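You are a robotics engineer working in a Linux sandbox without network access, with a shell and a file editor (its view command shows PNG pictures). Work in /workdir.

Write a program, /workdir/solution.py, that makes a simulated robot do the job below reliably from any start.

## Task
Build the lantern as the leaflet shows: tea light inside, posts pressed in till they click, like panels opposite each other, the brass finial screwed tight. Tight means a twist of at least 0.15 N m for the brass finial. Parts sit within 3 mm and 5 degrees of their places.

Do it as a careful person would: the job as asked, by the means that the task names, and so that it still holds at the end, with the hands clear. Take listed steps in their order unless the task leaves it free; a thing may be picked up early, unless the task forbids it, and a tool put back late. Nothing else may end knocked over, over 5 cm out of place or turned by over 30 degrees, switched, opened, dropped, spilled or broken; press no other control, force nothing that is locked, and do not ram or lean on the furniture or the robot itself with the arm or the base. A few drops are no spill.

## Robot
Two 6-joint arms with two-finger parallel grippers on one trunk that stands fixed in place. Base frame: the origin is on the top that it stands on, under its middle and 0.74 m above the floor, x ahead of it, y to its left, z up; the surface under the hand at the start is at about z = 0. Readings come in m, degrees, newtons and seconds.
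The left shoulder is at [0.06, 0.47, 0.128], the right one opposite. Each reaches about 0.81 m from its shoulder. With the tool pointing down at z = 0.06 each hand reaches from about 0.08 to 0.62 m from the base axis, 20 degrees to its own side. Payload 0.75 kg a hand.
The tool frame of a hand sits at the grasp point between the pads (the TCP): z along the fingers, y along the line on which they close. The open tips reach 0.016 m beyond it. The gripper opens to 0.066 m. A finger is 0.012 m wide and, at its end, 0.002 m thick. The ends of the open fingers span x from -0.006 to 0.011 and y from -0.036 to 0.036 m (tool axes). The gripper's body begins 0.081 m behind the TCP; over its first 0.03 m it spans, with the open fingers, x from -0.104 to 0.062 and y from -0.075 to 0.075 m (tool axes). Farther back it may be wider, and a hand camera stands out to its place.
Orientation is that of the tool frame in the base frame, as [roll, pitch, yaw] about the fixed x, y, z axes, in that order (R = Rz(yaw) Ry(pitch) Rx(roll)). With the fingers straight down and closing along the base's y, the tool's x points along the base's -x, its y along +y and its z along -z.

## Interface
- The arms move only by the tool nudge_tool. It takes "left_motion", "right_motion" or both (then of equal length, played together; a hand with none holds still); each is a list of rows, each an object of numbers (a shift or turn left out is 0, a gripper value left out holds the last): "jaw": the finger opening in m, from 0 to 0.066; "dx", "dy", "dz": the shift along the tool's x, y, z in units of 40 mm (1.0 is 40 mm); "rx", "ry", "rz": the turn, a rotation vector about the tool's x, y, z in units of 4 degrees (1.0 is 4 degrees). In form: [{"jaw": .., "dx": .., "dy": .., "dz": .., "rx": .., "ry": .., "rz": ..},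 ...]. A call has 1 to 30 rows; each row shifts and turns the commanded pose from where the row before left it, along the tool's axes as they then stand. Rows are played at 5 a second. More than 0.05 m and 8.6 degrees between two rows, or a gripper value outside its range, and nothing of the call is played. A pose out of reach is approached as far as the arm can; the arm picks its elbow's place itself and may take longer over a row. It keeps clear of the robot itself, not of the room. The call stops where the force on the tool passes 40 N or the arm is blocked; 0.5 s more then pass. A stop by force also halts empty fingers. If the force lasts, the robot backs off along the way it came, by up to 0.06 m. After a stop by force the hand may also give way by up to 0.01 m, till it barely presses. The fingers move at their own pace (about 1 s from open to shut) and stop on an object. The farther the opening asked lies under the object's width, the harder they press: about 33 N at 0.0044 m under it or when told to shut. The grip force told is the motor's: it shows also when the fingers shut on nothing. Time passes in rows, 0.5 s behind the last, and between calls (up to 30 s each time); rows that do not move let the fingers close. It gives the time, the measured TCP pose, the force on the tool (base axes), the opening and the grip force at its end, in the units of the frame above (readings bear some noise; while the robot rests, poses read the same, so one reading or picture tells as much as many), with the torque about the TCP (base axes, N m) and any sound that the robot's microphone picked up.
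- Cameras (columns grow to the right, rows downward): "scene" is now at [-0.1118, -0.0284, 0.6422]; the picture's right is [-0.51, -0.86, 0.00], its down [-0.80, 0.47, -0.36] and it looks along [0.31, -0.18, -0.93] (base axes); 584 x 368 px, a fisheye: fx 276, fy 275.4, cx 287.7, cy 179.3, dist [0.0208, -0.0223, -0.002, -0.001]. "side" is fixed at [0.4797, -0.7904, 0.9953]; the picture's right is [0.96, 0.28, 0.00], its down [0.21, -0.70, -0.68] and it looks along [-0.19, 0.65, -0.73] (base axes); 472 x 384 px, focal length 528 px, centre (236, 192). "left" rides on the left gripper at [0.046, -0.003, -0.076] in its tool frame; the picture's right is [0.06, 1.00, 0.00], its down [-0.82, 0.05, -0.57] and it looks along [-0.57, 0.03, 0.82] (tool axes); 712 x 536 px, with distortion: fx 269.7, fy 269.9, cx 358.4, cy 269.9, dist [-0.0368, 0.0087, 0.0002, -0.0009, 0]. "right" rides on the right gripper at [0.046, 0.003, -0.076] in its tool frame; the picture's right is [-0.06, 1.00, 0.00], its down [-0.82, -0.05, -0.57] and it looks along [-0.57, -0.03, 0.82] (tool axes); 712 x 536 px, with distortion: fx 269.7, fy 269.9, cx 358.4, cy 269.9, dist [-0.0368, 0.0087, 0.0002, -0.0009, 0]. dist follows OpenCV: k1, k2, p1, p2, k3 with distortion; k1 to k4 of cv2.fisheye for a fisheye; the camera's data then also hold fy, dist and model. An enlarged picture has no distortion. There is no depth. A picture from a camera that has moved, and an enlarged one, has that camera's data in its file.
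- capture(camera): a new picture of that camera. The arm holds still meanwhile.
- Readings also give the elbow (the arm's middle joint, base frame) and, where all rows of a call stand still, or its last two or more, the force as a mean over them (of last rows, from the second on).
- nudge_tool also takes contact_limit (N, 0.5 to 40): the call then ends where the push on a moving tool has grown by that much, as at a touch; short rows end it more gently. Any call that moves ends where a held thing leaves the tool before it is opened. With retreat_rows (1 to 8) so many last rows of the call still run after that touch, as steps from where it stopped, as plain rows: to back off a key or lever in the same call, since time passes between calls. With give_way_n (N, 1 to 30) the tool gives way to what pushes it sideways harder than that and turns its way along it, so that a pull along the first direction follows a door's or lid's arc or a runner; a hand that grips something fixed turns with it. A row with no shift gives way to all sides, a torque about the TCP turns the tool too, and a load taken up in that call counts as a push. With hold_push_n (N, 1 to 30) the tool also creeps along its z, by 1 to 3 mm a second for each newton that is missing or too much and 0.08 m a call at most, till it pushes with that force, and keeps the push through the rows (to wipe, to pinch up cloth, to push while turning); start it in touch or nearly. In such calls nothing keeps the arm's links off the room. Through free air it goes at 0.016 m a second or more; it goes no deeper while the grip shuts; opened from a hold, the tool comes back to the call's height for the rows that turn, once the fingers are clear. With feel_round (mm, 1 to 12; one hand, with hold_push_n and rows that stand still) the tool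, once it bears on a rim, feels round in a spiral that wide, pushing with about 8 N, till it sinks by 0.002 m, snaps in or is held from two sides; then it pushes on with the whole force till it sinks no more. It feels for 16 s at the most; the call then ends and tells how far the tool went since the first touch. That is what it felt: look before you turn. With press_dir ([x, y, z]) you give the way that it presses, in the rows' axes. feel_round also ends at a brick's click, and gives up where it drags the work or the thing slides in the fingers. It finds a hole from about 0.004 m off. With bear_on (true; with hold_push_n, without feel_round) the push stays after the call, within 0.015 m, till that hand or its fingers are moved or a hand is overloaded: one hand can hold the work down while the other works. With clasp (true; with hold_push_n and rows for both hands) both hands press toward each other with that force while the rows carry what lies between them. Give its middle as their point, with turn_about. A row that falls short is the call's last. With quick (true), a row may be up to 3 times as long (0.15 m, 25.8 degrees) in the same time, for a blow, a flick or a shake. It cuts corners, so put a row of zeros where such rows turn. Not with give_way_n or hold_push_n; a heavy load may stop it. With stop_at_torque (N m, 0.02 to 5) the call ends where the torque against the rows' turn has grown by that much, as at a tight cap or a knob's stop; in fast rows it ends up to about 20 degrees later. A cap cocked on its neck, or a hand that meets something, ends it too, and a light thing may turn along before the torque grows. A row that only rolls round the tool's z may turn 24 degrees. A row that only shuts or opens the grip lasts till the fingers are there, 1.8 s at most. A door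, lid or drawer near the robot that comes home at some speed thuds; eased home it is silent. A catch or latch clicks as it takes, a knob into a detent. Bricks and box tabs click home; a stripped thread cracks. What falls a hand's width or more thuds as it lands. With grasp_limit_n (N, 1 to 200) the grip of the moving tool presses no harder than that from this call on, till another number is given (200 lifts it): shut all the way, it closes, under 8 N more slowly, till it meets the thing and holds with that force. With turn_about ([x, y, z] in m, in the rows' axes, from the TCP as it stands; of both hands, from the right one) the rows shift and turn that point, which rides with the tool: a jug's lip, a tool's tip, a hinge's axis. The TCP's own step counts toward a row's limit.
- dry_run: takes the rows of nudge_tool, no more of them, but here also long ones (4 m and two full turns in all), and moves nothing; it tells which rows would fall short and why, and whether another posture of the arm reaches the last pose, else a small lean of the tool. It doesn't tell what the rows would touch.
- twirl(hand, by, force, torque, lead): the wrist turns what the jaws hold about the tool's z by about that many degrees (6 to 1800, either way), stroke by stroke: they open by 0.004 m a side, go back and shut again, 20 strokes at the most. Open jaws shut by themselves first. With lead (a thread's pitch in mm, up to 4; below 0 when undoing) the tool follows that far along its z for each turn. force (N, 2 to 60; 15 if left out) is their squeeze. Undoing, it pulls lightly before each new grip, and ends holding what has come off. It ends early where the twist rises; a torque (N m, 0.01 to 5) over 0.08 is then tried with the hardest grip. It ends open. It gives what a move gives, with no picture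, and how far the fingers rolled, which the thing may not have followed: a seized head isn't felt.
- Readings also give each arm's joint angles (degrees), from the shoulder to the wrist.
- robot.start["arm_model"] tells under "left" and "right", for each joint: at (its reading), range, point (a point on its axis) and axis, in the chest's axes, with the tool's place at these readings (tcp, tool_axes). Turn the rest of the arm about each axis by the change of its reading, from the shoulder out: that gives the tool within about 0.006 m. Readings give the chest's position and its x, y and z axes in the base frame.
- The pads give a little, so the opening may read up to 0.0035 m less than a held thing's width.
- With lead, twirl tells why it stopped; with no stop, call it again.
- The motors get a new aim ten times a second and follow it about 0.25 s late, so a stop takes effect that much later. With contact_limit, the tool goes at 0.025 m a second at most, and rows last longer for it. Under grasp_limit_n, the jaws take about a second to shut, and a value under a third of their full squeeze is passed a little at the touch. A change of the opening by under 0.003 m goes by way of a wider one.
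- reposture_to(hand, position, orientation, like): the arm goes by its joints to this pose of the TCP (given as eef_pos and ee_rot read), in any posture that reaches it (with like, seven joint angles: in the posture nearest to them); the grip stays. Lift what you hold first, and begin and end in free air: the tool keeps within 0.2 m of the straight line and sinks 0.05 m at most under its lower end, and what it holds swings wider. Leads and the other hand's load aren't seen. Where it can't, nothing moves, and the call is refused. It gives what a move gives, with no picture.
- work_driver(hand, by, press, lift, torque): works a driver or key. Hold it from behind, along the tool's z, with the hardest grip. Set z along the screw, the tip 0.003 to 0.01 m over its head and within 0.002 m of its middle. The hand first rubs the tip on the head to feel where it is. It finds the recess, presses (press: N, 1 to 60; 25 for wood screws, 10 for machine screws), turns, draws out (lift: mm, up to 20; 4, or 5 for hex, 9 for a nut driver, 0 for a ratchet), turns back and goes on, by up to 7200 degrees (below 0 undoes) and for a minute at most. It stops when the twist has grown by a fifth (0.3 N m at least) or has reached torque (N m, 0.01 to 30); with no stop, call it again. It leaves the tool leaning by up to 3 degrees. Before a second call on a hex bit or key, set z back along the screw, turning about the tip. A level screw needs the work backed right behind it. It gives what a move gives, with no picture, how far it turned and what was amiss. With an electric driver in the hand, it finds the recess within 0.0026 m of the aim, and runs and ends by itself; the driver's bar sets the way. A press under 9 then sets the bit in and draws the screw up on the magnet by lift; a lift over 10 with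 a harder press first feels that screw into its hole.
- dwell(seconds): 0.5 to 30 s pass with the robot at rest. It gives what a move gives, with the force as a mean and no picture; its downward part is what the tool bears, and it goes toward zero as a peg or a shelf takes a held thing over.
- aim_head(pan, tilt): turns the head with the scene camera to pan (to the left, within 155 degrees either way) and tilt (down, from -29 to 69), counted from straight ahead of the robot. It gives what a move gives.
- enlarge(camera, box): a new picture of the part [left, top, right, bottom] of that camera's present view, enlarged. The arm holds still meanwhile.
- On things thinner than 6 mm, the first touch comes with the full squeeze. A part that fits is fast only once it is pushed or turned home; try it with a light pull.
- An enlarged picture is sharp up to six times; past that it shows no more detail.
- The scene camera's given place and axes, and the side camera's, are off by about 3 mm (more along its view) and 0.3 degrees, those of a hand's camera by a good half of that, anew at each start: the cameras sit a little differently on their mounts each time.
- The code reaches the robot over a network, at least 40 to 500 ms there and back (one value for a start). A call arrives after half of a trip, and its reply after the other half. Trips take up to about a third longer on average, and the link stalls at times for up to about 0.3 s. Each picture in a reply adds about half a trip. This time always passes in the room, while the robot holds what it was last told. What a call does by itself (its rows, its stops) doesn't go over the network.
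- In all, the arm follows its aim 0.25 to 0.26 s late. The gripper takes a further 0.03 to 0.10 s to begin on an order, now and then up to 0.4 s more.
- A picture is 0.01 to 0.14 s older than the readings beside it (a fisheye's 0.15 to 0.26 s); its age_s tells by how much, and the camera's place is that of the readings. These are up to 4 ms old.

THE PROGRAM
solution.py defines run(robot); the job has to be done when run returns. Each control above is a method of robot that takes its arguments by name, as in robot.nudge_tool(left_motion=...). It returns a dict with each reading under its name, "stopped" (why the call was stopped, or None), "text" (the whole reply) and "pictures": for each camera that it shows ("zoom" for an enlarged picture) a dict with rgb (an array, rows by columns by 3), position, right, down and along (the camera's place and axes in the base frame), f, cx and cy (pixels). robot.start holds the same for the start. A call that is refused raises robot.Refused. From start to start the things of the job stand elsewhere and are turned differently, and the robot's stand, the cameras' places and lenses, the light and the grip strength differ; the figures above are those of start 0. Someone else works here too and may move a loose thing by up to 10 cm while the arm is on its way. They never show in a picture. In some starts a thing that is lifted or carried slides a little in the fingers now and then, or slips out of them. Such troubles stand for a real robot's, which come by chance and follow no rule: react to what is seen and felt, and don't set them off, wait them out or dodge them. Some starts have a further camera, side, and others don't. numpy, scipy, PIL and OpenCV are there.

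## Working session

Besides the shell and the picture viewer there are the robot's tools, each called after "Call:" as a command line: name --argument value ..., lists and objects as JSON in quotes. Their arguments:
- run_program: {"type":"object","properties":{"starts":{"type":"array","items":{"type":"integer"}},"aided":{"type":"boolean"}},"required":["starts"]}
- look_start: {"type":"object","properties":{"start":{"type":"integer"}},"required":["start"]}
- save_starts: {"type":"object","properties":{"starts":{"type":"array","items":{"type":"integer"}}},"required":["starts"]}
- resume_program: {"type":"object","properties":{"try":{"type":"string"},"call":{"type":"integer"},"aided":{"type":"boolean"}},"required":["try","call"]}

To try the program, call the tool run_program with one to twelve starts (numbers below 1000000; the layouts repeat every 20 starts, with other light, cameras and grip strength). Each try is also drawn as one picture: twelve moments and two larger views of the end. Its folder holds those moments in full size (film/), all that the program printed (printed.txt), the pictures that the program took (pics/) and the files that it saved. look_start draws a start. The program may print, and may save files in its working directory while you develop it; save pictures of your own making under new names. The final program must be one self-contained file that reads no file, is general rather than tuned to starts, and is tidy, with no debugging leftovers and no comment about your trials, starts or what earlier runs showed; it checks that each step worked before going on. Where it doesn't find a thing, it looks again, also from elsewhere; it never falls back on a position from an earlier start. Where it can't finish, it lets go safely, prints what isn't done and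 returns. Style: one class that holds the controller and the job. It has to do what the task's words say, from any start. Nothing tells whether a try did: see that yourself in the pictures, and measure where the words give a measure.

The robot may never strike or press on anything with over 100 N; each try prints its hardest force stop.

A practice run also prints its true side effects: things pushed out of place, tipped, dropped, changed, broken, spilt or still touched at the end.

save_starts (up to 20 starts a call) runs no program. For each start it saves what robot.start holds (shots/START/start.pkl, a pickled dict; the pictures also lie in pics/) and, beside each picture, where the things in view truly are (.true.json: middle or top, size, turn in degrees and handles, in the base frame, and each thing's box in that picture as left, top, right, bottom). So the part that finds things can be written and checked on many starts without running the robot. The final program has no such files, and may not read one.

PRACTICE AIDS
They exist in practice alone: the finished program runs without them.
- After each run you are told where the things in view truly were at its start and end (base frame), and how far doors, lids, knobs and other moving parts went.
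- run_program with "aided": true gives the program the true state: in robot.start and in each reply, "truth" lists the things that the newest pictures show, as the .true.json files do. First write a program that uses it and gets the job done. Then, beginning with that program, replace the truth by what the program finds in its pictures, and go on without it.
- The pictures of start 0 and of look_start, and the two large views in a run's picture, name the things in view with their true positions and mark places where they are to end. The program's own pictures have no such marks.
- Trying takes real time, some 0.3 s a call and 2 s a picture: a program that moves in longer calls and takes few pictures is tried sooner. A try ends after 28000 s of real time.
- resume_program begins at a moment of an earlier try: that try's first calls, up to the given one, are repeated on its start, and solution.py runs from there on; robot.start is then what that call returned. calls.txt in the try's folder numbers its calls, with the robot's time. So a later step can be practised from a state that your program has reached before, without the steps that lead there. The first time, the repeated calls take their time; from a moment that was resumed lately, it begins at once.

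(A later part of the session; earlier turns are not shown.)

```bash
cd /workdir; sed -n '291,600p' src/f_job.py; sed -n '292,312p' src/c_arm.py; cat dev/devtail.py; cat dev/main.py
```

```text
        forces = []
        for force in np.linspace(0, most, 7)[1:]:
            if self.clicks < len(CORNERS) or force < 0.6 * most:
                self.bear_down(hand, (force - most / 12, force), 1)
                forces.append(force)
                self.note(' load', force, self.clicks)
        for force in [*forces[-2::-1], 0]:
            self.bear_down(hand, (force + most / 12, force))
            self.note(' ease', force, self.clicks)

    def press_roof(self, spot, opening, most):
        """Sets the fingertips on the roof's plate, on both sides of a spot, and bears on it."""
        roof, skin, solids = self.parts["roof"], self.hand_skin(opening), self.fixtures() + self.part_solids()
        options = [(self.strain(hand, roof.pose @ grip, 0.01, 0.03, skin, solids) + tilt / 10 + 0.5 * self.parked(hand), hand, grip)
                   for hand in HANDS for tilt in (0, 6, 12) for yaw in range(0, 360, 90)
                   for grip in [grasp(yaw, tilt, np.r_[spot, 18.1 + 0.1 * tilt] * MM)]]
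        strain, hand, grip = min(options, key=lambda option: option[0])
        self.note('ROOF', spot, hand, mm(roof.pose @ grip), round(strain, 1), self.clicks)
        if strain == np.inf:
            return
        self.make_room(hand)
        self.empty_jaw(hand, opening)
        self.travel(hand, raised(roof.pose @ grip, 0.025))
        self.measure_lantern([self.look(hand, roof.pose[:3, 3], 560)])
        arm, tool = self.arms[hand], raised(roof.pose @ grip, 0.002)
        self.approach(hand, tool, UP * 0.006, slack=2 * MM)
        lever = np.linalg.norm((tool[:3, 3] - carry(self.stand, arm.shoulder))[:2])
        self.follow(hand, [arm.planned + np.eye(6)[1] * sink / lever for sink in (0.002, 0.004, 0.0055, 0.007)], gain=0)
        self.note(' touch', self.clicks)
        self.lean_on(hand, most)
        self.follow(hand, [arm.planned - np.eye(6)[1] * rise / lever for rise in (0.001, 0.002, 0.004, 0.008, 0.014)], gain=0)
        self.note(' lifted', self.clicks)

    def press_corner(self, corner, depth):
        """Presses briefly on the roof over a post with the shut fingers, aiming so far below its plate.

        The shoulder alone makes the stroke, so that the fingers don't push sideways.
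        """
        roof, skin, solids = self.parts["roof"], self.hand_skin(0), self.fixtures() + self.part_solids()
        options = [(self.strain(hand, roof.pose @ grip, 0.01, 0.02, skin, solids) + tilt / 10 + 0.5 * self.parked(hand), hand, grip)
                   for hand in HANDS for tilt in (0, 10, 25) for yaw in range(0, 360, 90)
                   for grip in [grasp(yaw, tilt, np.r_[np.multiply(corner, 45), 18.1 + 0.1 * tilt] * MM)]]
        strain, hand, grip = min(options, key=lambda option: option[0])
        self.note('PRESS', corner, hand, mm(roof.pose @ grip), round(strain, 1), self.clicks)
        if strain == np.inf:
            return
        self.make_room(hand)
        self.empty_jaw(hand, 0)
        self.travel(hand, raised(roof.pose @ grip, 0.014))
        self.measure_lantern([self.look(hand, roof.pose[:3, 3], 560)])
        arm, tool = self.arms[hand], raised(roof.pose @ grip, 0.0036)
        self.approach(hand, tool, UP * 0.006, slack=2 * MM)
        lever = np.linalg.norm((tool[:3, 3] - carry(self.stand, arm.shoulder))[:2])
        sinks = [*np.linspace(0.002, 0.005 + depth, int(depth / 0.0025) + 3), 0.005 + depth, 0.002, -0.006, -0.012]
        self.follow(hand, [arm.planned + np.eye(6)[1] * sink / lever for sink in sinks], gain=0)
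        self.note(' tapped', depth, self.clicks)

    def click_posts(self):
        """Presses on each corner of the roof, till every post that the later steps loosened has clicked home again."""
        for _ in range(3):
            if self.clicks < len(CORNERS):
                self.press_roof((0, 0), WIDEST, 24)
        for depth in (0.007, 0.007):
            for corner in CORNERS:
                if self.clicks < len(CORNERS):
                    self.press_corner(corner, depth)

    def empty_jaw(self, hand, opening):
        """Sets the fingers' opening, well clear of the lantern."""
        if abs(self.readings[hand + "_width"] - opening) > 0.003:
            self.park(hand)
            self.set_jaw(hand, opening)

    def regrip(self, hand, axis, height):
        """Lets go of the finial, winds the wrist back, and takes it again with the wrist's axis on the stud's."""
        arm = self.arms[hand]
        for attempt in range(4):
            self.bear_down(hand)
            self.set_jaw(hand, 0.05)
            arm.held = None
            tool = moved(self.tool(hand), np.r_[0, 0, 0, np.cross(self.tool(hand)[:3, 2], axis)])
            tool[2, 3] = self.seat()[2, 3] + 0.030
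            self.glide(hand, tool, 0.004)
            if self.stroke_left(hand) < 2 * STROKE - 10:
                self.roll(hand, -STROKE - arm.planned[5] / DEG, 23)
            tool = self.tool_at(hand, arm.planned)
            self.measure_lantern([self.look(hand, self.seat()[:3, 3], 560)])
            tool[:3, 3] = carry(self.seat(), UP * (height + attempt * 0.7 * MM))
            self.approach(hand, tool, UP * 0.005, np.zeros(3), slack=1.0 * MM)
            self.bear_down(hand)
            self.note('ready', gmm(tool, self.tool(hand)))
            if self.tool(hand)[2, 3] > self.seat()[2, 3] + 0.019:
                self.set_jaw(hand, 0)
                arm.held = "finial"
                self.note('grip', gmm(tool, self.tool(hand)), self.readings[hand + "_width"])
                if self.holding(hand) and self.readings[hand + "_width"] < 0.025:
                    return
        raise Mishap("the finial is not where it was")

    def screw_on(self, plan, angle, **options):
        """Turns the finial on, and gives the twist that the wrist reads then; None if something stopped it."""
        arm = self.arms[plan.hand]
        start = arm.planned[5]
        stopped = self.roll(plan.hand, angle, 8, **options)
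        plan.turned += max((arm.planned[5] - start) / DEG, 2)
        self.note('turn', int(plan.turned), gmm(self.seat(), self.tool(plan.hand))[:3], self.readings[plan.hand + "_width"], self.readings[plan.hand + "_wrist_force"], self.readings[plan.hand + "_wrist_torque"], self.tr() if angle != 10 else '')
        return None if stopped else self.readings[plan.hand + "_wrist_torque"][2]

    def run_down(self, plan):
        """Turns fast while the finial can't have met its seat yet, and tells whether that took the whole stroke."""
        while plan.turned < FREE_RUN and self.stroke_left(plan.hand) > 3:
            self.bear_down(plan.hand, (4,))
            twist = self.screw_on(plan, min(self.stroke_left(plan.hand), 100), stop_at_torque=0.2)
            if twist is None:
                return False
            self.idle_twists.append(twist)
        return self.stroke_left(plan.hand) <= 3

    def tighten(self, plan):
        """Turns on by small steps till the twist is well over what is asked, but not far once the fingers may slip."""
        hand, idle, twists, loaded = plan.hand, np.median(self.idle_twists or [TIGHT]), [0], 0
        while self.twist < 1.5 * TIGHT and loaded < 5 and self.stroke_left(hand) > 0 and self.holding(hand):
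            if len(twists) % 8 == 1 and not loaded:
                self.bear_down(hand, (4,))
            twist = self.screw_on(plan, 10 if twists[-1] < 0.03 and self.twist < 0.1 else 4)
            twists.append(0 if twist is None else twist - idle)
            self.twist = max(self.twist, np.mean(twists[-2:]))
            loaded += loaded > 0 or np.mean(twists[-2:]) > 0.1
        self.setbacks["slips"] += loaded == 5
        self.note('TIGHTEN', round(idle, 3), np.round(twists, 2), round(self.twist, 3), self.tr())

    def stroke_left(self, hand):
        return STROKE - self.arms[hand].planned[5] / DEG

    def screw(self, plan):
        """Screws the finial down stroke by stroke and tightens it."""
        tool = plan.goal @ plan.grip
        if plan.turned is not None:
            self.make_room(plan.hand)
            self.travel(plan.hand, raised(tool, 0.015), 0.05)
        plan.turned, self.twist = plan.turned or 0, 0
        while self.twist < 1.25 * TIGHT and self.setbacks["slips"] < 3 and plan.turned < 2 * FREE_RUN:
            self.regrip(plan.hand, tool[:3, 2], np.interp(plan.turned, (0, FREE_RUN), (0.025, 0.022)))
            if not self.run_down(plan):
                self.tighten(plan)
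        plan.screwed = True
        self.note('SCREWED', self.clicks)
        self.lean_on(plan.hand)

    # ------------------------------------------------------------------------ the job

    def fetch(self):
        """Takes a part for the next step; if none can be had as things lie, moves it or a neighbour instead."""
        self.keep_track()
        names = [name for name, part in self.parts.items() if part.kind == self.steps[0][0] and part.seat is None]
        plan = None
        for name in names:
            plan = self.plan_fitting(name, self.parts[name].pose, plan.strain if plan else np.inf) or plan
        if plan:
            plan.turn = inverse(self.seat()) @ plan.goal
            self.take(plan)
            return
        others = [name for name in LOOSE if self.parts[name].seat is None and name not in names]
        others.sort(key=lambda name: min(np.linalg.norm(self.parts[name].pose[:2, 3] - frame[:2, 3])
                                         for frame in (self.parts[names[0]].pose, self.seat())))
        self.setbacks["shifts"] += 1
        if self.setbacks["shifts"] > 8 or not any(self.shift(name) for name in names + others[:2]):
            raise Unfinished(f"the {self.steps[0][0]} can't be gripped")

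    def spot_over_seat(self, name, hand):
        """Looks for a part in the next seat or caught above it, if need be from elsewhere too; None if it isn't there."""
        part = self.parts[name]
        part.pose, middle = self.seat(), carry(self.seat(), part.shape.corners.mean(0))
        views = [self.look(hand, middle, 520), self.look("scene", middle, 110)]
        for again in (False, True):
            views += self.peer(middle) if again else []
            self.measure_lantern(views)
            fits = [self.measure(name, raised(self.seat(), height), doubt((1.5, 1.5, 2), (1.5, 1.5, 3)), views)
                    for height in (0, 0.005, part.shape.rims[-1])]
            seen = max(fits, key=lambda each: each.there + each.match + 0.08 * (each is fits[0]))
            self.note('SEATED', name, gmm(self.seat(), seen.pose), seen.there)
            if seen.there and (again or in_place(seen.pose, self.seat())):
                return seen.pose
        return None

    def settle(self, plan):
        """Looks what became of a part that has left the fingers; if it sits in its seat, that step is done."""
        name, (kind, seat) = plan.name, self.steps[0]
        part, base = self.parts[name], self.parts["base"]
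        last, frame = part.pose, None if plan.detour else self.spot_over_seat(name, plan.hand)
        part.pose = last if frame is None else frame
        done = frame is not None and in_place(frame, self.seat()) and (kind != "finial" or plan.screwed)
        if done or frame is None or plan.turned is None:
            self.plan_in_hand = None
        if frame is None:
            self.find(name)
        elif done:
            self.steps.pop(0)
            part.seat, part.pose = seat, base.pose @ seat
            if kind == "post":
                base.shape = joined(base.shape, self.parts.pop(name).shape, seat)
            self.check(str(len(self.steps)))
        return done

    def fit_next(self):
        if not self.steps:
            return
        if self.plan_in_hand is None:
            self.fetch()
        plan, kind = self.plan_in_hand, self.steps[0][0]
        if plan.detour:
            self.set_down(plan)
            return
        if plan.turned is None:
            way = self.slip_in if kind in ("tea light", "post") else self.tip_on if "step" in kind else self.tap_in
            way(plan.hand, plan.turn)
        if kind == "finial":
            self.screw(plan)
        if self.arms[plan.hand].held:
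            self.let_go(plan.hand)
        if not self.settle(plan):
            raise Mishap(f"the {kind} doesn't sit in its place")

    def recover(self):
        """After a mishap: lifts the part that is still held, or looks for the one that has left the fingers."""
        plan = self.plan_in_hand
        if plan is None:
            return
        hand, part = plan.hand, self.parts[plan.name]
        self.setbacks[plan.option] += 1
        if self.arms[hand].held is None and plan.turned is None:
            self.plan_in_hand = None
        elif self.arms[hand].held and self.holding(hand) and plan.turned is None:
            over = np.linalg.norm((self.tool(hand) @ part.hold - self.seat())[:2, 3]) < 0.02
            self.glide(hand, raised(self.tool(hand), max(0.005, over * (part.shape.rims[0] + HOVER - self.height(hand, self.seat())))), 0.005)
            if self.setbacks[plan.option] >= 2:
                plan.goal, plan.detour = plan.start, True
        else:
            if self.arms[hand].held:
                self.let_go(hand)
            self.settle(plan)

    def clear_the_way(self, name):
        """Moves a part that would be hard to get at beside the built lantern, while that is still easy."""
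        frame = self.parts[name].pose
        if self.plan_in_hand is None and np.hypot(*frame[:2, 3]) < 0.2 and name != self.steps[0][0]:
            if not self.plan_fitting(name, frame, 2.8):
                self.shift(name)
        if self.plan_in_hand:
            self.set_down(self.plan_in_hand)

    def persist(self, action, *arguments):
        """Does something, and again after each mishap."""
        troubled = False
        while True:
            try:
                if troubled:
                    self.recover()
                return action(*arguments)
            except Mishap as mishap:
                self.note('MISHAP', mishap)
                troubled = True
                self.setbacks["mishaps"] += 1
                if self.setbacks["mishaps"] > 16:
                    raise Unfinished(str(mishap)) from mishap

    def build(self):
        try:
            self.persist(self.survey)
            for name in LOOSE:
                self.persist(self.clear_the_way, name)
            while self.steps:
                self.persist(self.fit_next)
            self.persist(self.click_posts)
            if self.clicks < len(CORNERS):
                print("Not done: a post is not clicked home.")
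            if self.twist < TIGHT:
                print("Not done: the finial is not tight.")
        except (Unfinished, Mishap, self.robot.Refused) as trouble:
            print(f"Stopped: {trouble}. Not done: {', '.join(kind for kind, _ in self.steps) or 'pressing the posts home'}.")
        self.finish()

    def finish(self):
        """Puts back what is still held and takes both hands clear."""
        plan = self.plan_in_hand
        for hand in HANDS:
            try:
                if self.arms[hand].held and self.holding(hand) and plan.turned is None:
                    plan.goal = plan.start
                    self.set_down(plan)
                elif self.arms[hand].held:
                    self.let_go(hand)
                self.park(hand)
            except (Unfinished, Mishap, self.robot.Refused) as trouble:
                print(f"The {hand} hand is not parked: {trouble}.")
        """Postures that lead to a pose by the joints, rising on the way as far as they must to keep clear.

        The room that is wanted grows with the distance from both ends, and with the care (0 to 1).
        """
        start, end = self.posture(hand), self.posture_for(hand, goal)
        skin = self.hand_skin(max(jaw, self.readings[hand + "_width"]), self.load_skin(hand))
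        solids = self.obstacles(hand)

        def room(joints):
            tool = self.tool_at(hand, joints)
            return self.clearance(hand, joints, tool, skin, solids), tool[:3, 3]

        def between(first, second, pace):
            count = int(np.linalg.norm((second - first) * LEVERS) / pace) + 1
            return list(np.linspace(first, second, count + 1)[1:])

        def free(first, second):
            path = between(first, second, 0.02)
            for joints in path[1::3] + path[0::3] + path[2::3]:
                clear, at = room(joints)
                if clear < min(0.005 + 0.015 * care, *[0.8 * near - 2 * MM + 0.1 * care * np.linalg.norm(at - there)


import pickle, time, os
class Dev(Lantern):
    log=[]; count=0; t0=time.time()
    def ask(self,control,**kw):
        try: r=super().ask(control,**kw)
        finally: Dev.count+=1
        Dev.log.append(dict(n=Dev.count,name=control,kw=kw,r={k:v for k,v in r.items() if k!='pictures'},aim={h:a.aim.copy() for h,a in self.arms.items()}))
        if r.get('stopped'): self.note('STOP',control,r['stopped'])
        if r.get('heard'): self.note('HEARD',r['heard'])
        return r
    def note(self,*a): print(f"[{Dev.count} {self.readings['clock']:.0f}s]",*a,file=open('notes.txt','a'))
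    def check(self,tag):
        pickle.dump({k:v for k,v in self.__dict__.items() if k not in('robot','note') and not callable(v)},open(f'ck_{tag}.pkl','wb')); self.note('checkpoint',tag)
    def restore(self,path):
        self.__dict__.update(pickle.load(open(path,'rb'))); self.readings.update(self.robot.start)
    def measure(self,name,guess,spread,views):
        r=super().measure(name,guess,spread,views)
        self.note('fit',name,mm(r.pose),'d',gmm(guess,r.pose),round(float(r.match),2),round(float(r.share),2),r.points,'' if r.there else '**')
        if not self.quiet: sheet([draw(v,[(self.parts[name].shape,r.pose)],crop=400) for v in views],len(views),f'fit_{Dev.count:03d}_{name.replace(" ","")}.png')
        return r
    quiet=False
    def search(self,name,views):
        self.quiet=True; note=self.note; self.note=lambda *a: None
        try: r=super().search(name,views)
        finally: self.quiet=False; del self.note
        self.note('SEARCH',name,len(views),*((mm(r.pose),round(float(r.match),2),round(float(r.share),2),r.points,r.there) if r else ()))
        if r: sheet([draw(v,[(self.parts[name].shape,r.pose)],crop=300) for v in views[-4:]],4,f'search_{Dev.count:03d}_{name.replace(" ","")}.png')
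        return r
    def keep_track(self):
        self.quiet=True
        try: super().keep_track()
        finally: self.quiet=False
    def tr(self,names=('brass finial','lantern roof','lantern base')):
        if 'truth' not in self.readings: return ''
        r=self.ask('capture',camera='scene'); T={t['name']:t for t in r['truth']}
        return [(np.round(np.array(T[n]['centre'])*1000).astype(int).tolist(),int(T[n].get('yaw'))) for n in names if n in T]
    def dump(self): pickle.dump(Dev.log,open('log.pkl','wb')); print('real',round(time.time()-Dev.t0))
def run(robot):
    x=Dev(robot)
    try: main(x)
    except Exception:
        import traceback; x.note('CRASH',traceback.format_exc()); print('CRASH')
    finally: x.dump()
def resumed(robot,path):
    x=Dev.__new__(Dev); x.robot=robot; x.restore(path); return x
def loosen(x,hand,axis):
    """grip the finial and wiggle radially"""
    x.make_room(hand); x.empty_jaw(hand,0.05)
    x.travel(hand,raised(x.grip_pose,0.015),0.05)
    x.regrip(hand,axis,0.022)
    t=x.tool(hand); rad=unit((t[:3,3]-carry(x.stand,x.arms[hand].shoulder))*[1,1,0])
    for amp in (0.002,0.003,0.004):
        if x.clicks:
            x.follow(hand,[x.posture_for(hand,pose(rad*a*amp-UP*0.002)@t) for a in (0.5,1,1,0,-1,-1,-0.3,0.3,0)],gain=0)
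    x.note('LOOSENED',x.clicks)
def main(x):
    x.seat=lambda: x.parts["base"].pose @ (x.steps or STEPS[-1:])[0][1]
    screw=x.screw
    def spy(plan):
        x.fplan=plan; screw(plan)
    x.screw=spy
    x.build(); x.note('END',x.clicks,len(x.steps),dict(x.setbacks),x.tr())
    if x.steps: return
    plan=x.fplan; hand=plan.hand; x.grip_pose=plan.goal@plan.grip; axis=x.grip_pose[:3,2]; t0=x.readings['clock']; k=0
    x.parts['finial'].hold=inverse(plan.grip)
    while x.readings['clock']-t0<480:
        try: loosen(x,hand,axis)
        except Mishap as m: x.note('LOOSEN FAILED',m); x.arms[hand].held=None; x.set_jaw(hand,0.05); x.draw_back(hand); break
        kind='ABCAB'[k%5]; k+=1
        x.note('VARIANT',kind,x.clicks)
        if kind=='A': x.lean_on(hand)
        x.bear_down(hand); x.set_jaw(hand,0.05); x.note('opened',x.clicks); x.draw_back(hand)
        if kind=='B': x.press_roof((0,0),WIDEST,24)
        if kind=='C':
            for spot in ((0,-40),(0,40)): x.press_roof(spot,0,15)
        x.note('RESULT',kind,x.clicks)
        if x.clicks<4: x.press_roof((0,0),WIDEST,24); x.note('RESULT2',x.clicks)
    x.finish(); x.note('END2',x.clicks)
```

```bash
cd /workdir; diff dev/src_bak_0700/a_geom.py src/a_geom.py; diff dev/src_bak_0700/f_job.py src/f_job.py; cat dev/dives2.py; python3 dev/dives2.py 034 | head -70
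```

```text
189a190,194
> def short_edges(solid):
>     """The edges across a slab, many times over: seen edge-on, they alone tell how it is turned in its plane."""
>     return [solid.edges[np.linalg.norm(solid.edges[:, 1] - solid.edges[:, 0], axis=1) < 5 * MM]] * 9
> 
> 
213c218,219
< PANEL = shape([block((-43.5, 43.5), (-1.5, 1.5), (0, 104))], spacing=3, width=0.003, turns=2,
---
> SLAB = block((-43.5, 43.5), (-1.5, 1.5), (0, 104))
> PANEL = shape([SLAB], short_edges(SLAB), 3, width=0.003, turns=2,
59,64c59,68
<         guess = tool @ part.hold
<         pivot = carry(tool, PAD) - guess[:3, 3]
<         seen = self.measure(name, guess, doubt((2, 1, 2), (1.5, 3, 1.5), tool, pivot), views)
<         if seen.match < 0.3:
<             wider = [self.measure(name, guess, doubt((size, 1, size), (1.5, 1.6 * size, 2), tool, pivot), views) for size in (4, 8)]
<             seen = max([seen] + wider, key=lambda each: each.match + 0.015 * (each is seen))
---
> 
>         def fit_with(size, swing=0):
>             guess = tool @ pose(PAD, (0, swing, 0)) @ pose(-PAD) @ part.hold
>             spread = doubt((size, 1, size), (1.5, 1.5 * size, 1.5), tool, carry(tool, PAD) - guess[:3, 3])
>             return self.measure(name, guess, spread, views)
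> 
>         fits = [fit_with(2)]
>         fits += [fit_with(size) for size in (4, 8) if fits[0].match < 0.3]
>         fits += [fit_with(2, swing) for swing in (-24, -16, -8, 8, 16, 24) if part.shape is PANEL]
>         seen = max(fits, key=lambda each: each.match + 0.015 * (each is fits[0]))
import re,sys,glob,numpy as np
for run in sys.argv[1:]:
  for d in sorted(glob.glob(f'runs/{run}_start*')):
    L=[re.sub(r'\s+',' ',l).replace('[ ','[') for l in open(d+'/notes.txt')]
    cur=None; out=[]; base=None; b0=None
    for l in L:
        m=re.search(r'fit base \[(\S+) (\S+)',l)
        if m and '**' not in l:
            base=np.array([float(m.group(1)),float(m.group(2))])
            if out and cur and (len(out)>5 or np.linalg.norm(base-b0)>1): print(d[9:],cur,' '.join(out),'drift',np.round(base-b0,1))
            out=[]; b0=base
        if ' PLAN ' in l:
            m=re.search(r'PLAN (post \d|tea light)',l); cur=m.group(1)[:3] if m else None; out=[]
        elif cur:
            m=re.search(r' move \[(.*?)\] -> \[(.*?)\] (\S+)',l)
            if m:
                a=[float(x) for x in m.group(1).split()]; i=[float(x) for x in m.group(2).split()]
                out.append(f"{'U' if a[0]==0 else '^' if a[-1]>0 else ''}({i[0]:.0f},{i[1]:.0f},{m.group(3)})")
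start501 pos (3,2,-1.5) (0,-0,-2.7) (0,-1,-3.5) (0,-1,-2.2) (0,-1,-3.8) (0,-0,-3.0) (0,-1,-5.5) U(-0,-1,-8.9) U(-0,-1,-9.0) drift [ 0.2 -0.1]
start504 tea (2,2,-2.3) (-1,-2,-1.4) (-3,-4,-1.8) (-2,-3,-1.8) (-3,-4,-1.8) (-2,-3,-1.7) (-4,-5,-2.0) (-2,-3,-1.1) (-4,-6,-2.1) ^(4,4,4.7) drift [0. 0.]
start505 pos (3,2,-1.4) (-1,-1,-0.9) (-1,-4,-1.3) (-2,-1,-1.1) (-1,-6,-1.5) (-2,-1,-1.5) (-3,-6,-1.6) (-4,-2,-1.5) (-4,-4,-1.8) ^(2,5,4.4) drift [ 0.  -0.1]
start505 pos (3,2,-1.5) (1,1,-2.6) (1,-2,-3.7) (1,0,-3.1) (1,-2,-4.6) U(1,-2,-8.3) U(1,-2,-9.0) drift [0.1 0. ]
start507 tea (3,3,-2.0) (1,0,-1.7) (-0,-2,-1.4) (-0,-2,-1.8) (-0,-2,-1.7) (-0,-2,-1.3) (-1,-3,-0.9) ^(6,3,3.4) drift [1.3 2. ]
start510 tea (2,2,-1.2) (-0,-1,-1.5) (-0,-1,-1.7) (0,-1,-1.6) (0,-1,-1.7) (-3,-2,-1.2) (-4,-4,-1.0) (-4,-3,-1.3) (-5,-5,-1.1) ^(4,4,4.3) drift [-0.1 -0.4]
start510 tea (2,4,-3.1) (1,-0,-3.6) (0,1,-5.2) (-0,-2,-3.4) (-0,-1,-4.6) (-1,-2,-3.3) (-1,-2,-4.3) (-1,-2,-3.2) (-1,-2,-5.0) ^(1,2,5.7) drift [-2.   2.6]
start510 tea (3,4,-2.7) (1,1,-5.1) (1,1,-6.0) U(0,0,-7.4) U(1,2,-8.5) drift [-0.8  0.9]
start510 pos (3,4,-2.5) (0,0,-1.5) (0,-3,-1.8) (0,-1,-1.9) (1,-3,-2.0) (-0,-1,-1.5) (1,-4,-2.7) (0,-1,-4.0) (1,-2,-4.6) U(0,-2,-9.7) U(1,-2,-10.9) drift [0.2 0. ]
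start511 pos (2,3,-1.4) (1,0,-3.3) (1,1,-6.1) U(0,-1,-7.7) U(0,-1,-8.4) drift [-0.7  1.7]
start511 pos (3,2,-1.7) (3,-0,-1.9) (2,-4,-2.6) (0,-2,-5.2) U(-0,-2,-9.6) U(-0,-2,-9.8) drift [-0.3 -0.2]
start516 tea (4,4,-4.1) (1,0,-5.9) U(0,-1,-9.4) U(1,-0,-10.1) drift [-0.7  0.8]
start517 pos (-2,3,-3.9) (-2,1,-4.0) (-2,-1,-4.0) (-2,-3,-4.1) (-2,-4,-4.2) U(-3,-5,-3.4) U(-3,-5,-3.5) drift [-11.4   1.5]
```

```bash
cd /workdir; cat dev/mock.py; cat dev/ph.py
```

```text
"""Kinematic smoke test: python3 dev/mock.py START [fault] (uses solution.py with perfect senses)"""
import sys,os,pickle,json,glob
exec(open('/workdir/solution.py').read())
s=int(sys.argv[1]); FAULT=float(sys.argv[2]) if len(sys.argv)>2 else 0; d=pickle.load(open(f'/workdir/shots/{s}/start.pkl','rb'))
TH=[t for f in glob.glob(f'/workdir/shots/{s}/pics/*.true.json') for t in json.load(open(f))['things']]
B,TRUE=true_parts(TH)
if lean_of(TRUE['finial'])>45: TRUE['finial']=resting(SHAPES['finial'],carry(TRUE['finial'],UP*0.018)+[0.0099,0,0],{7:184,16:171}[s],116)
for i,n in enumerate(('tree panel 1','sunburst panel 1','tree panel 2','sunburst panel 2')): TRUE[f'panel {i+1}']=TRUE.pop(n)
os.makedirs(f'/tmp/mock/{s}',exist_ok=True); os.chdir(f'/tmp/mock/{s}'); open('notes.txt','w')
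FRICTION*=0; rng=np.random.default_rng(int(sys.argv[3]) if len(sys.argv)>3 else 0)
class Rob:
    start=d
    class Refused(Exception): pass
    def __init__(s): s.r={k:v for k,v in d.items() if k!='pictures'}; s.T={}; s.held={}; s.spin=0
    def reply(s,stopped=None,**k): s.r['clock']+=1; return dict(s.r,stopped=stopped,text='',pictures={},**k)
    def nudge_tool(s,**kw):
        stopped=None; heard=''
        for h in HANDS:
            T=s.T.get(h,X.read_pose(h)); rows=kw.get(h+'_motion',[]); assert len(rows)<=30
            for row in rows:
                v=np.array([row.get(k,0) for k in('dx','dy','dz','rx','ry','rz')]); assert np.linalg.norm(v[:3])*0.04<0.05 and (np.linalg.norm(v[3:])*4<8.6 or (abs(v[5])*4<24 and not v[:5].any()))
                T=T@pose(v[:3]*0.04,v[3:]*4)
                if 'jaw' in row:
                    assert 0<=row['jaw']<=0.066; s.r[h+'_width']=row['jaw']
                    if h in s.held and row['jaw']>0:
                        n,_=s.held.pop(h); p=TRUE[n]
                        if n=='finial' and s.spin: TRUE[n]=X.seat()
                        elif 5<lean_of(p)<45: TRUE[n]=resting(SHAPES[n],p[:3,3],yaw_of(p),0)
                    if row['jaw']==0 and len(rows)==1:
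                        n=min([n for n in TRUE if n in X.parts and (X.parts[n].seat is None or (n=='finial' and np.linalg.norm((TRUE[n]-X.stand@T)[:3,3])<0.03))] or [None],key=lambda n:n and np.linalg.norm((TRUE[n]-X.stand@T)[:2,3]))
                        if n: s.r[h+'_width']=X.parts[n].shape.width; s.held[h]=(n,inverse(X.stand@T)@TRUE[n])
                if h in s.held:
                    n,H=s.held[h]; TRUE[n]=X.stand@T@H
                if h in s.held and s.held[h][0]=='finial' and list(row)==['rz']:
                    s.spin+=v[5]*4; s.r[h+'_wrist_torque']=[0,0,0.14+np.clip((s.spin-2200)*0.0095,0,0.25)+rng.normal()*0.025]
            if h in s.held and len(rows)>8 and not s.spin and rng.random()<FAULT and 'panel' not in s.held[h][0]:
                n,_=s.held.pop(h); s.r[h+'_width']=0; stopped='slipped'; f=X.parts[n].shape
                TRUE[n]=resting(f,X.free_spots(n,X.fixtures()+X.part_solids([n]))[rng.integers(3)],rng.random()*360,f.lies[0] if f.lies else 0)
            s.T[h]=T; s.r[h+'_eef_pos']=T[:3,3].tolist(); s.r[h+'_ee_rot']=Rotation.from_matrix(T[:3,:3]).as_euler('xyz',degrees=True).tolist()
        return s.reply(stopped)
    def capture(s,**kw): return s.reply()
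class M(Dev):
    def find_board(x): x.stand=pose(-B)
    def look(x,camera,target,span):
        if camera!='scene': x.arms[camera].sightings.append(0)
        return SimpleNamespace(camera=camera,located=True)
    def measure(x,name,guess,spread,views):
        c=x.parts[name].shape.middle; ok=np.linalg.norm(carry(guess,c)-carry(TRUE[name],c))<0.012
        g=guess.copy()
        if ok and name!='base': g[:3,3]=TRUE[name][:3,3]
        return SimpleNamespace(pose=g,match=0.4*ok,points=300,share=0.9*ok,there=ok)
    def search(x,name,views): return SimpleNamespace(pose=TRUE[name].copy(),match=0.4,points=300,share=0.9,there=True)
    def sort_panels(x,views): x.parts['panel 2'].kind=x.parts['panel 4'].kind='sunburst panel'
    def check(x,tag): pass
    def press_corner(x,*a): Dev.press_corner(x,*a); x.clicks=min(4,x.clicks+1)
    def bear_down(x,h,forces=(0,),drive=0,point=PAD): Dev.bear_down(x,h,[0]*len(forces),drive,point)
X=M(Rob()); main(X); print(s,'calls',Dev.count,'left',len(X.steps),'real',round(time.time()-Dev.t0),dict(X.setbacks))
"""Replays the panel inspections of a run with the present source."""
import sys,pickle,json,glob,re,os,time
exec(''.join(open(f'/workdir/src/{n}.py').read() for n in('a_geom','b_vision','c_arm','d_look','e_plan','f_job'))+'\n'+open('/workdir/dev/dv.py').read())
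def replay(run):
    d=f'/workdir/runs/{run}'; L=pickle.load(open(d+'/log.pkl','rb'))
    acc={}
    for e in L: acc.update(e['r']); e['r']=dict(acc,heard='')
    files=[f for f in sorted(glob.glob(d+'/pics/*.png'),key=lambda f:int(os.path.basename(f).split('_')[0])) if not os.path.basename(f).startswith('000')]
    pic={e['n']:f for e,f in zip([e for e in L if e['name'] in('enlarge','capture')],files)}
    class Rob:
        n=0
        def enlarge(s,**kw):
            f=pic[s.n]; j=json.load(open(f[:-4]+'.json')); j['rgb']=cv2.imread(f)[...,::-1].copy(); return dict(L[s.n-1]['r'],pictures={'zoom':j})
    return d,L,Rob()
def load(d,rob,tag):
    x=Lantern.__new__(Lantern); x.__dict__.update(pickle.load(open(f'{d}/ck_{tag}.pkl','rb'))); x.robot=rob; x.note=lambda *a:None
    for p in x.parts.values():
        if p.kind!='base': p.shape=SHAPES[p.kind]
    return x
def P(v): T=np.eye(4); T[:3,:3]=Rotation.from_euler('xyz',v[3:],degrees=True).as_matrix(); T[:3,3]=np.array(v[:3])/1e3; return T
if __name__=='__main__':
  for run in sys.argv[1:]:
    d,L,rob=replay(run); N=[re.sub(r'\s+',' ',l).replace('[ ','[') for l in open(d+'/notes.txt')]; ims=[]; held=False; last=None
    for l in N:
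        if 'checkpoint' in l: tag=l.split()[-1]
        if 'PLAN' in l: hand='left' if 'left' in l else 'right'; held=False
        if 'gripped' in l: held=True
        m=re.match(r'\[(\d+) \S+ fit (panel \d) \[(.*?)\] d \[(.*?)\] (\S+)',l)
        if not m or not held: continue
        n=int(m.group(1))
        if n==last or float(L[n-1]['r'][hand+'_width'])>0.005: continue
        last=n; x=load(d,rob,tag); name=m.group(2); old=P([float(v) for v in m.group(3).split()]); dd=np.array([float(v) for v in m.group(4).split()])
        guess=moved(old,-dd/[1e3,1e3,1e3,57.3,57.3,57.3]); x.readings.update(L[n-1]['r']); x.arms[hand].held=name; views=[]
        for k in (n-1,n): rob.n=k; views.append(x.look(L[k-1]['kw']['camera'],guess[:3,3],200))
        x.parts[name].hold=inverse(x.tool(hand))@guess; res=[]; meas=x.measure
        def rec(*a): r=meas(*a); res.append(r); return r
        x.measure=rec; t=time.time(); x.measure_hold(hand,views)
        print(run[4:],n,hand,'old',dd,m.group(5),'new',gmm(guess,x.parts[name].pose),np.round([r.match for r in res],2),f'{time.time()-t:.1f}s')
        ims.append(draw(views[0],[(PANEL,x.parts[name].pose)])[:,250:470])
    if ims: sheet(ims,7,f'/tmp/ph_{run[-3:]}.png')
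```

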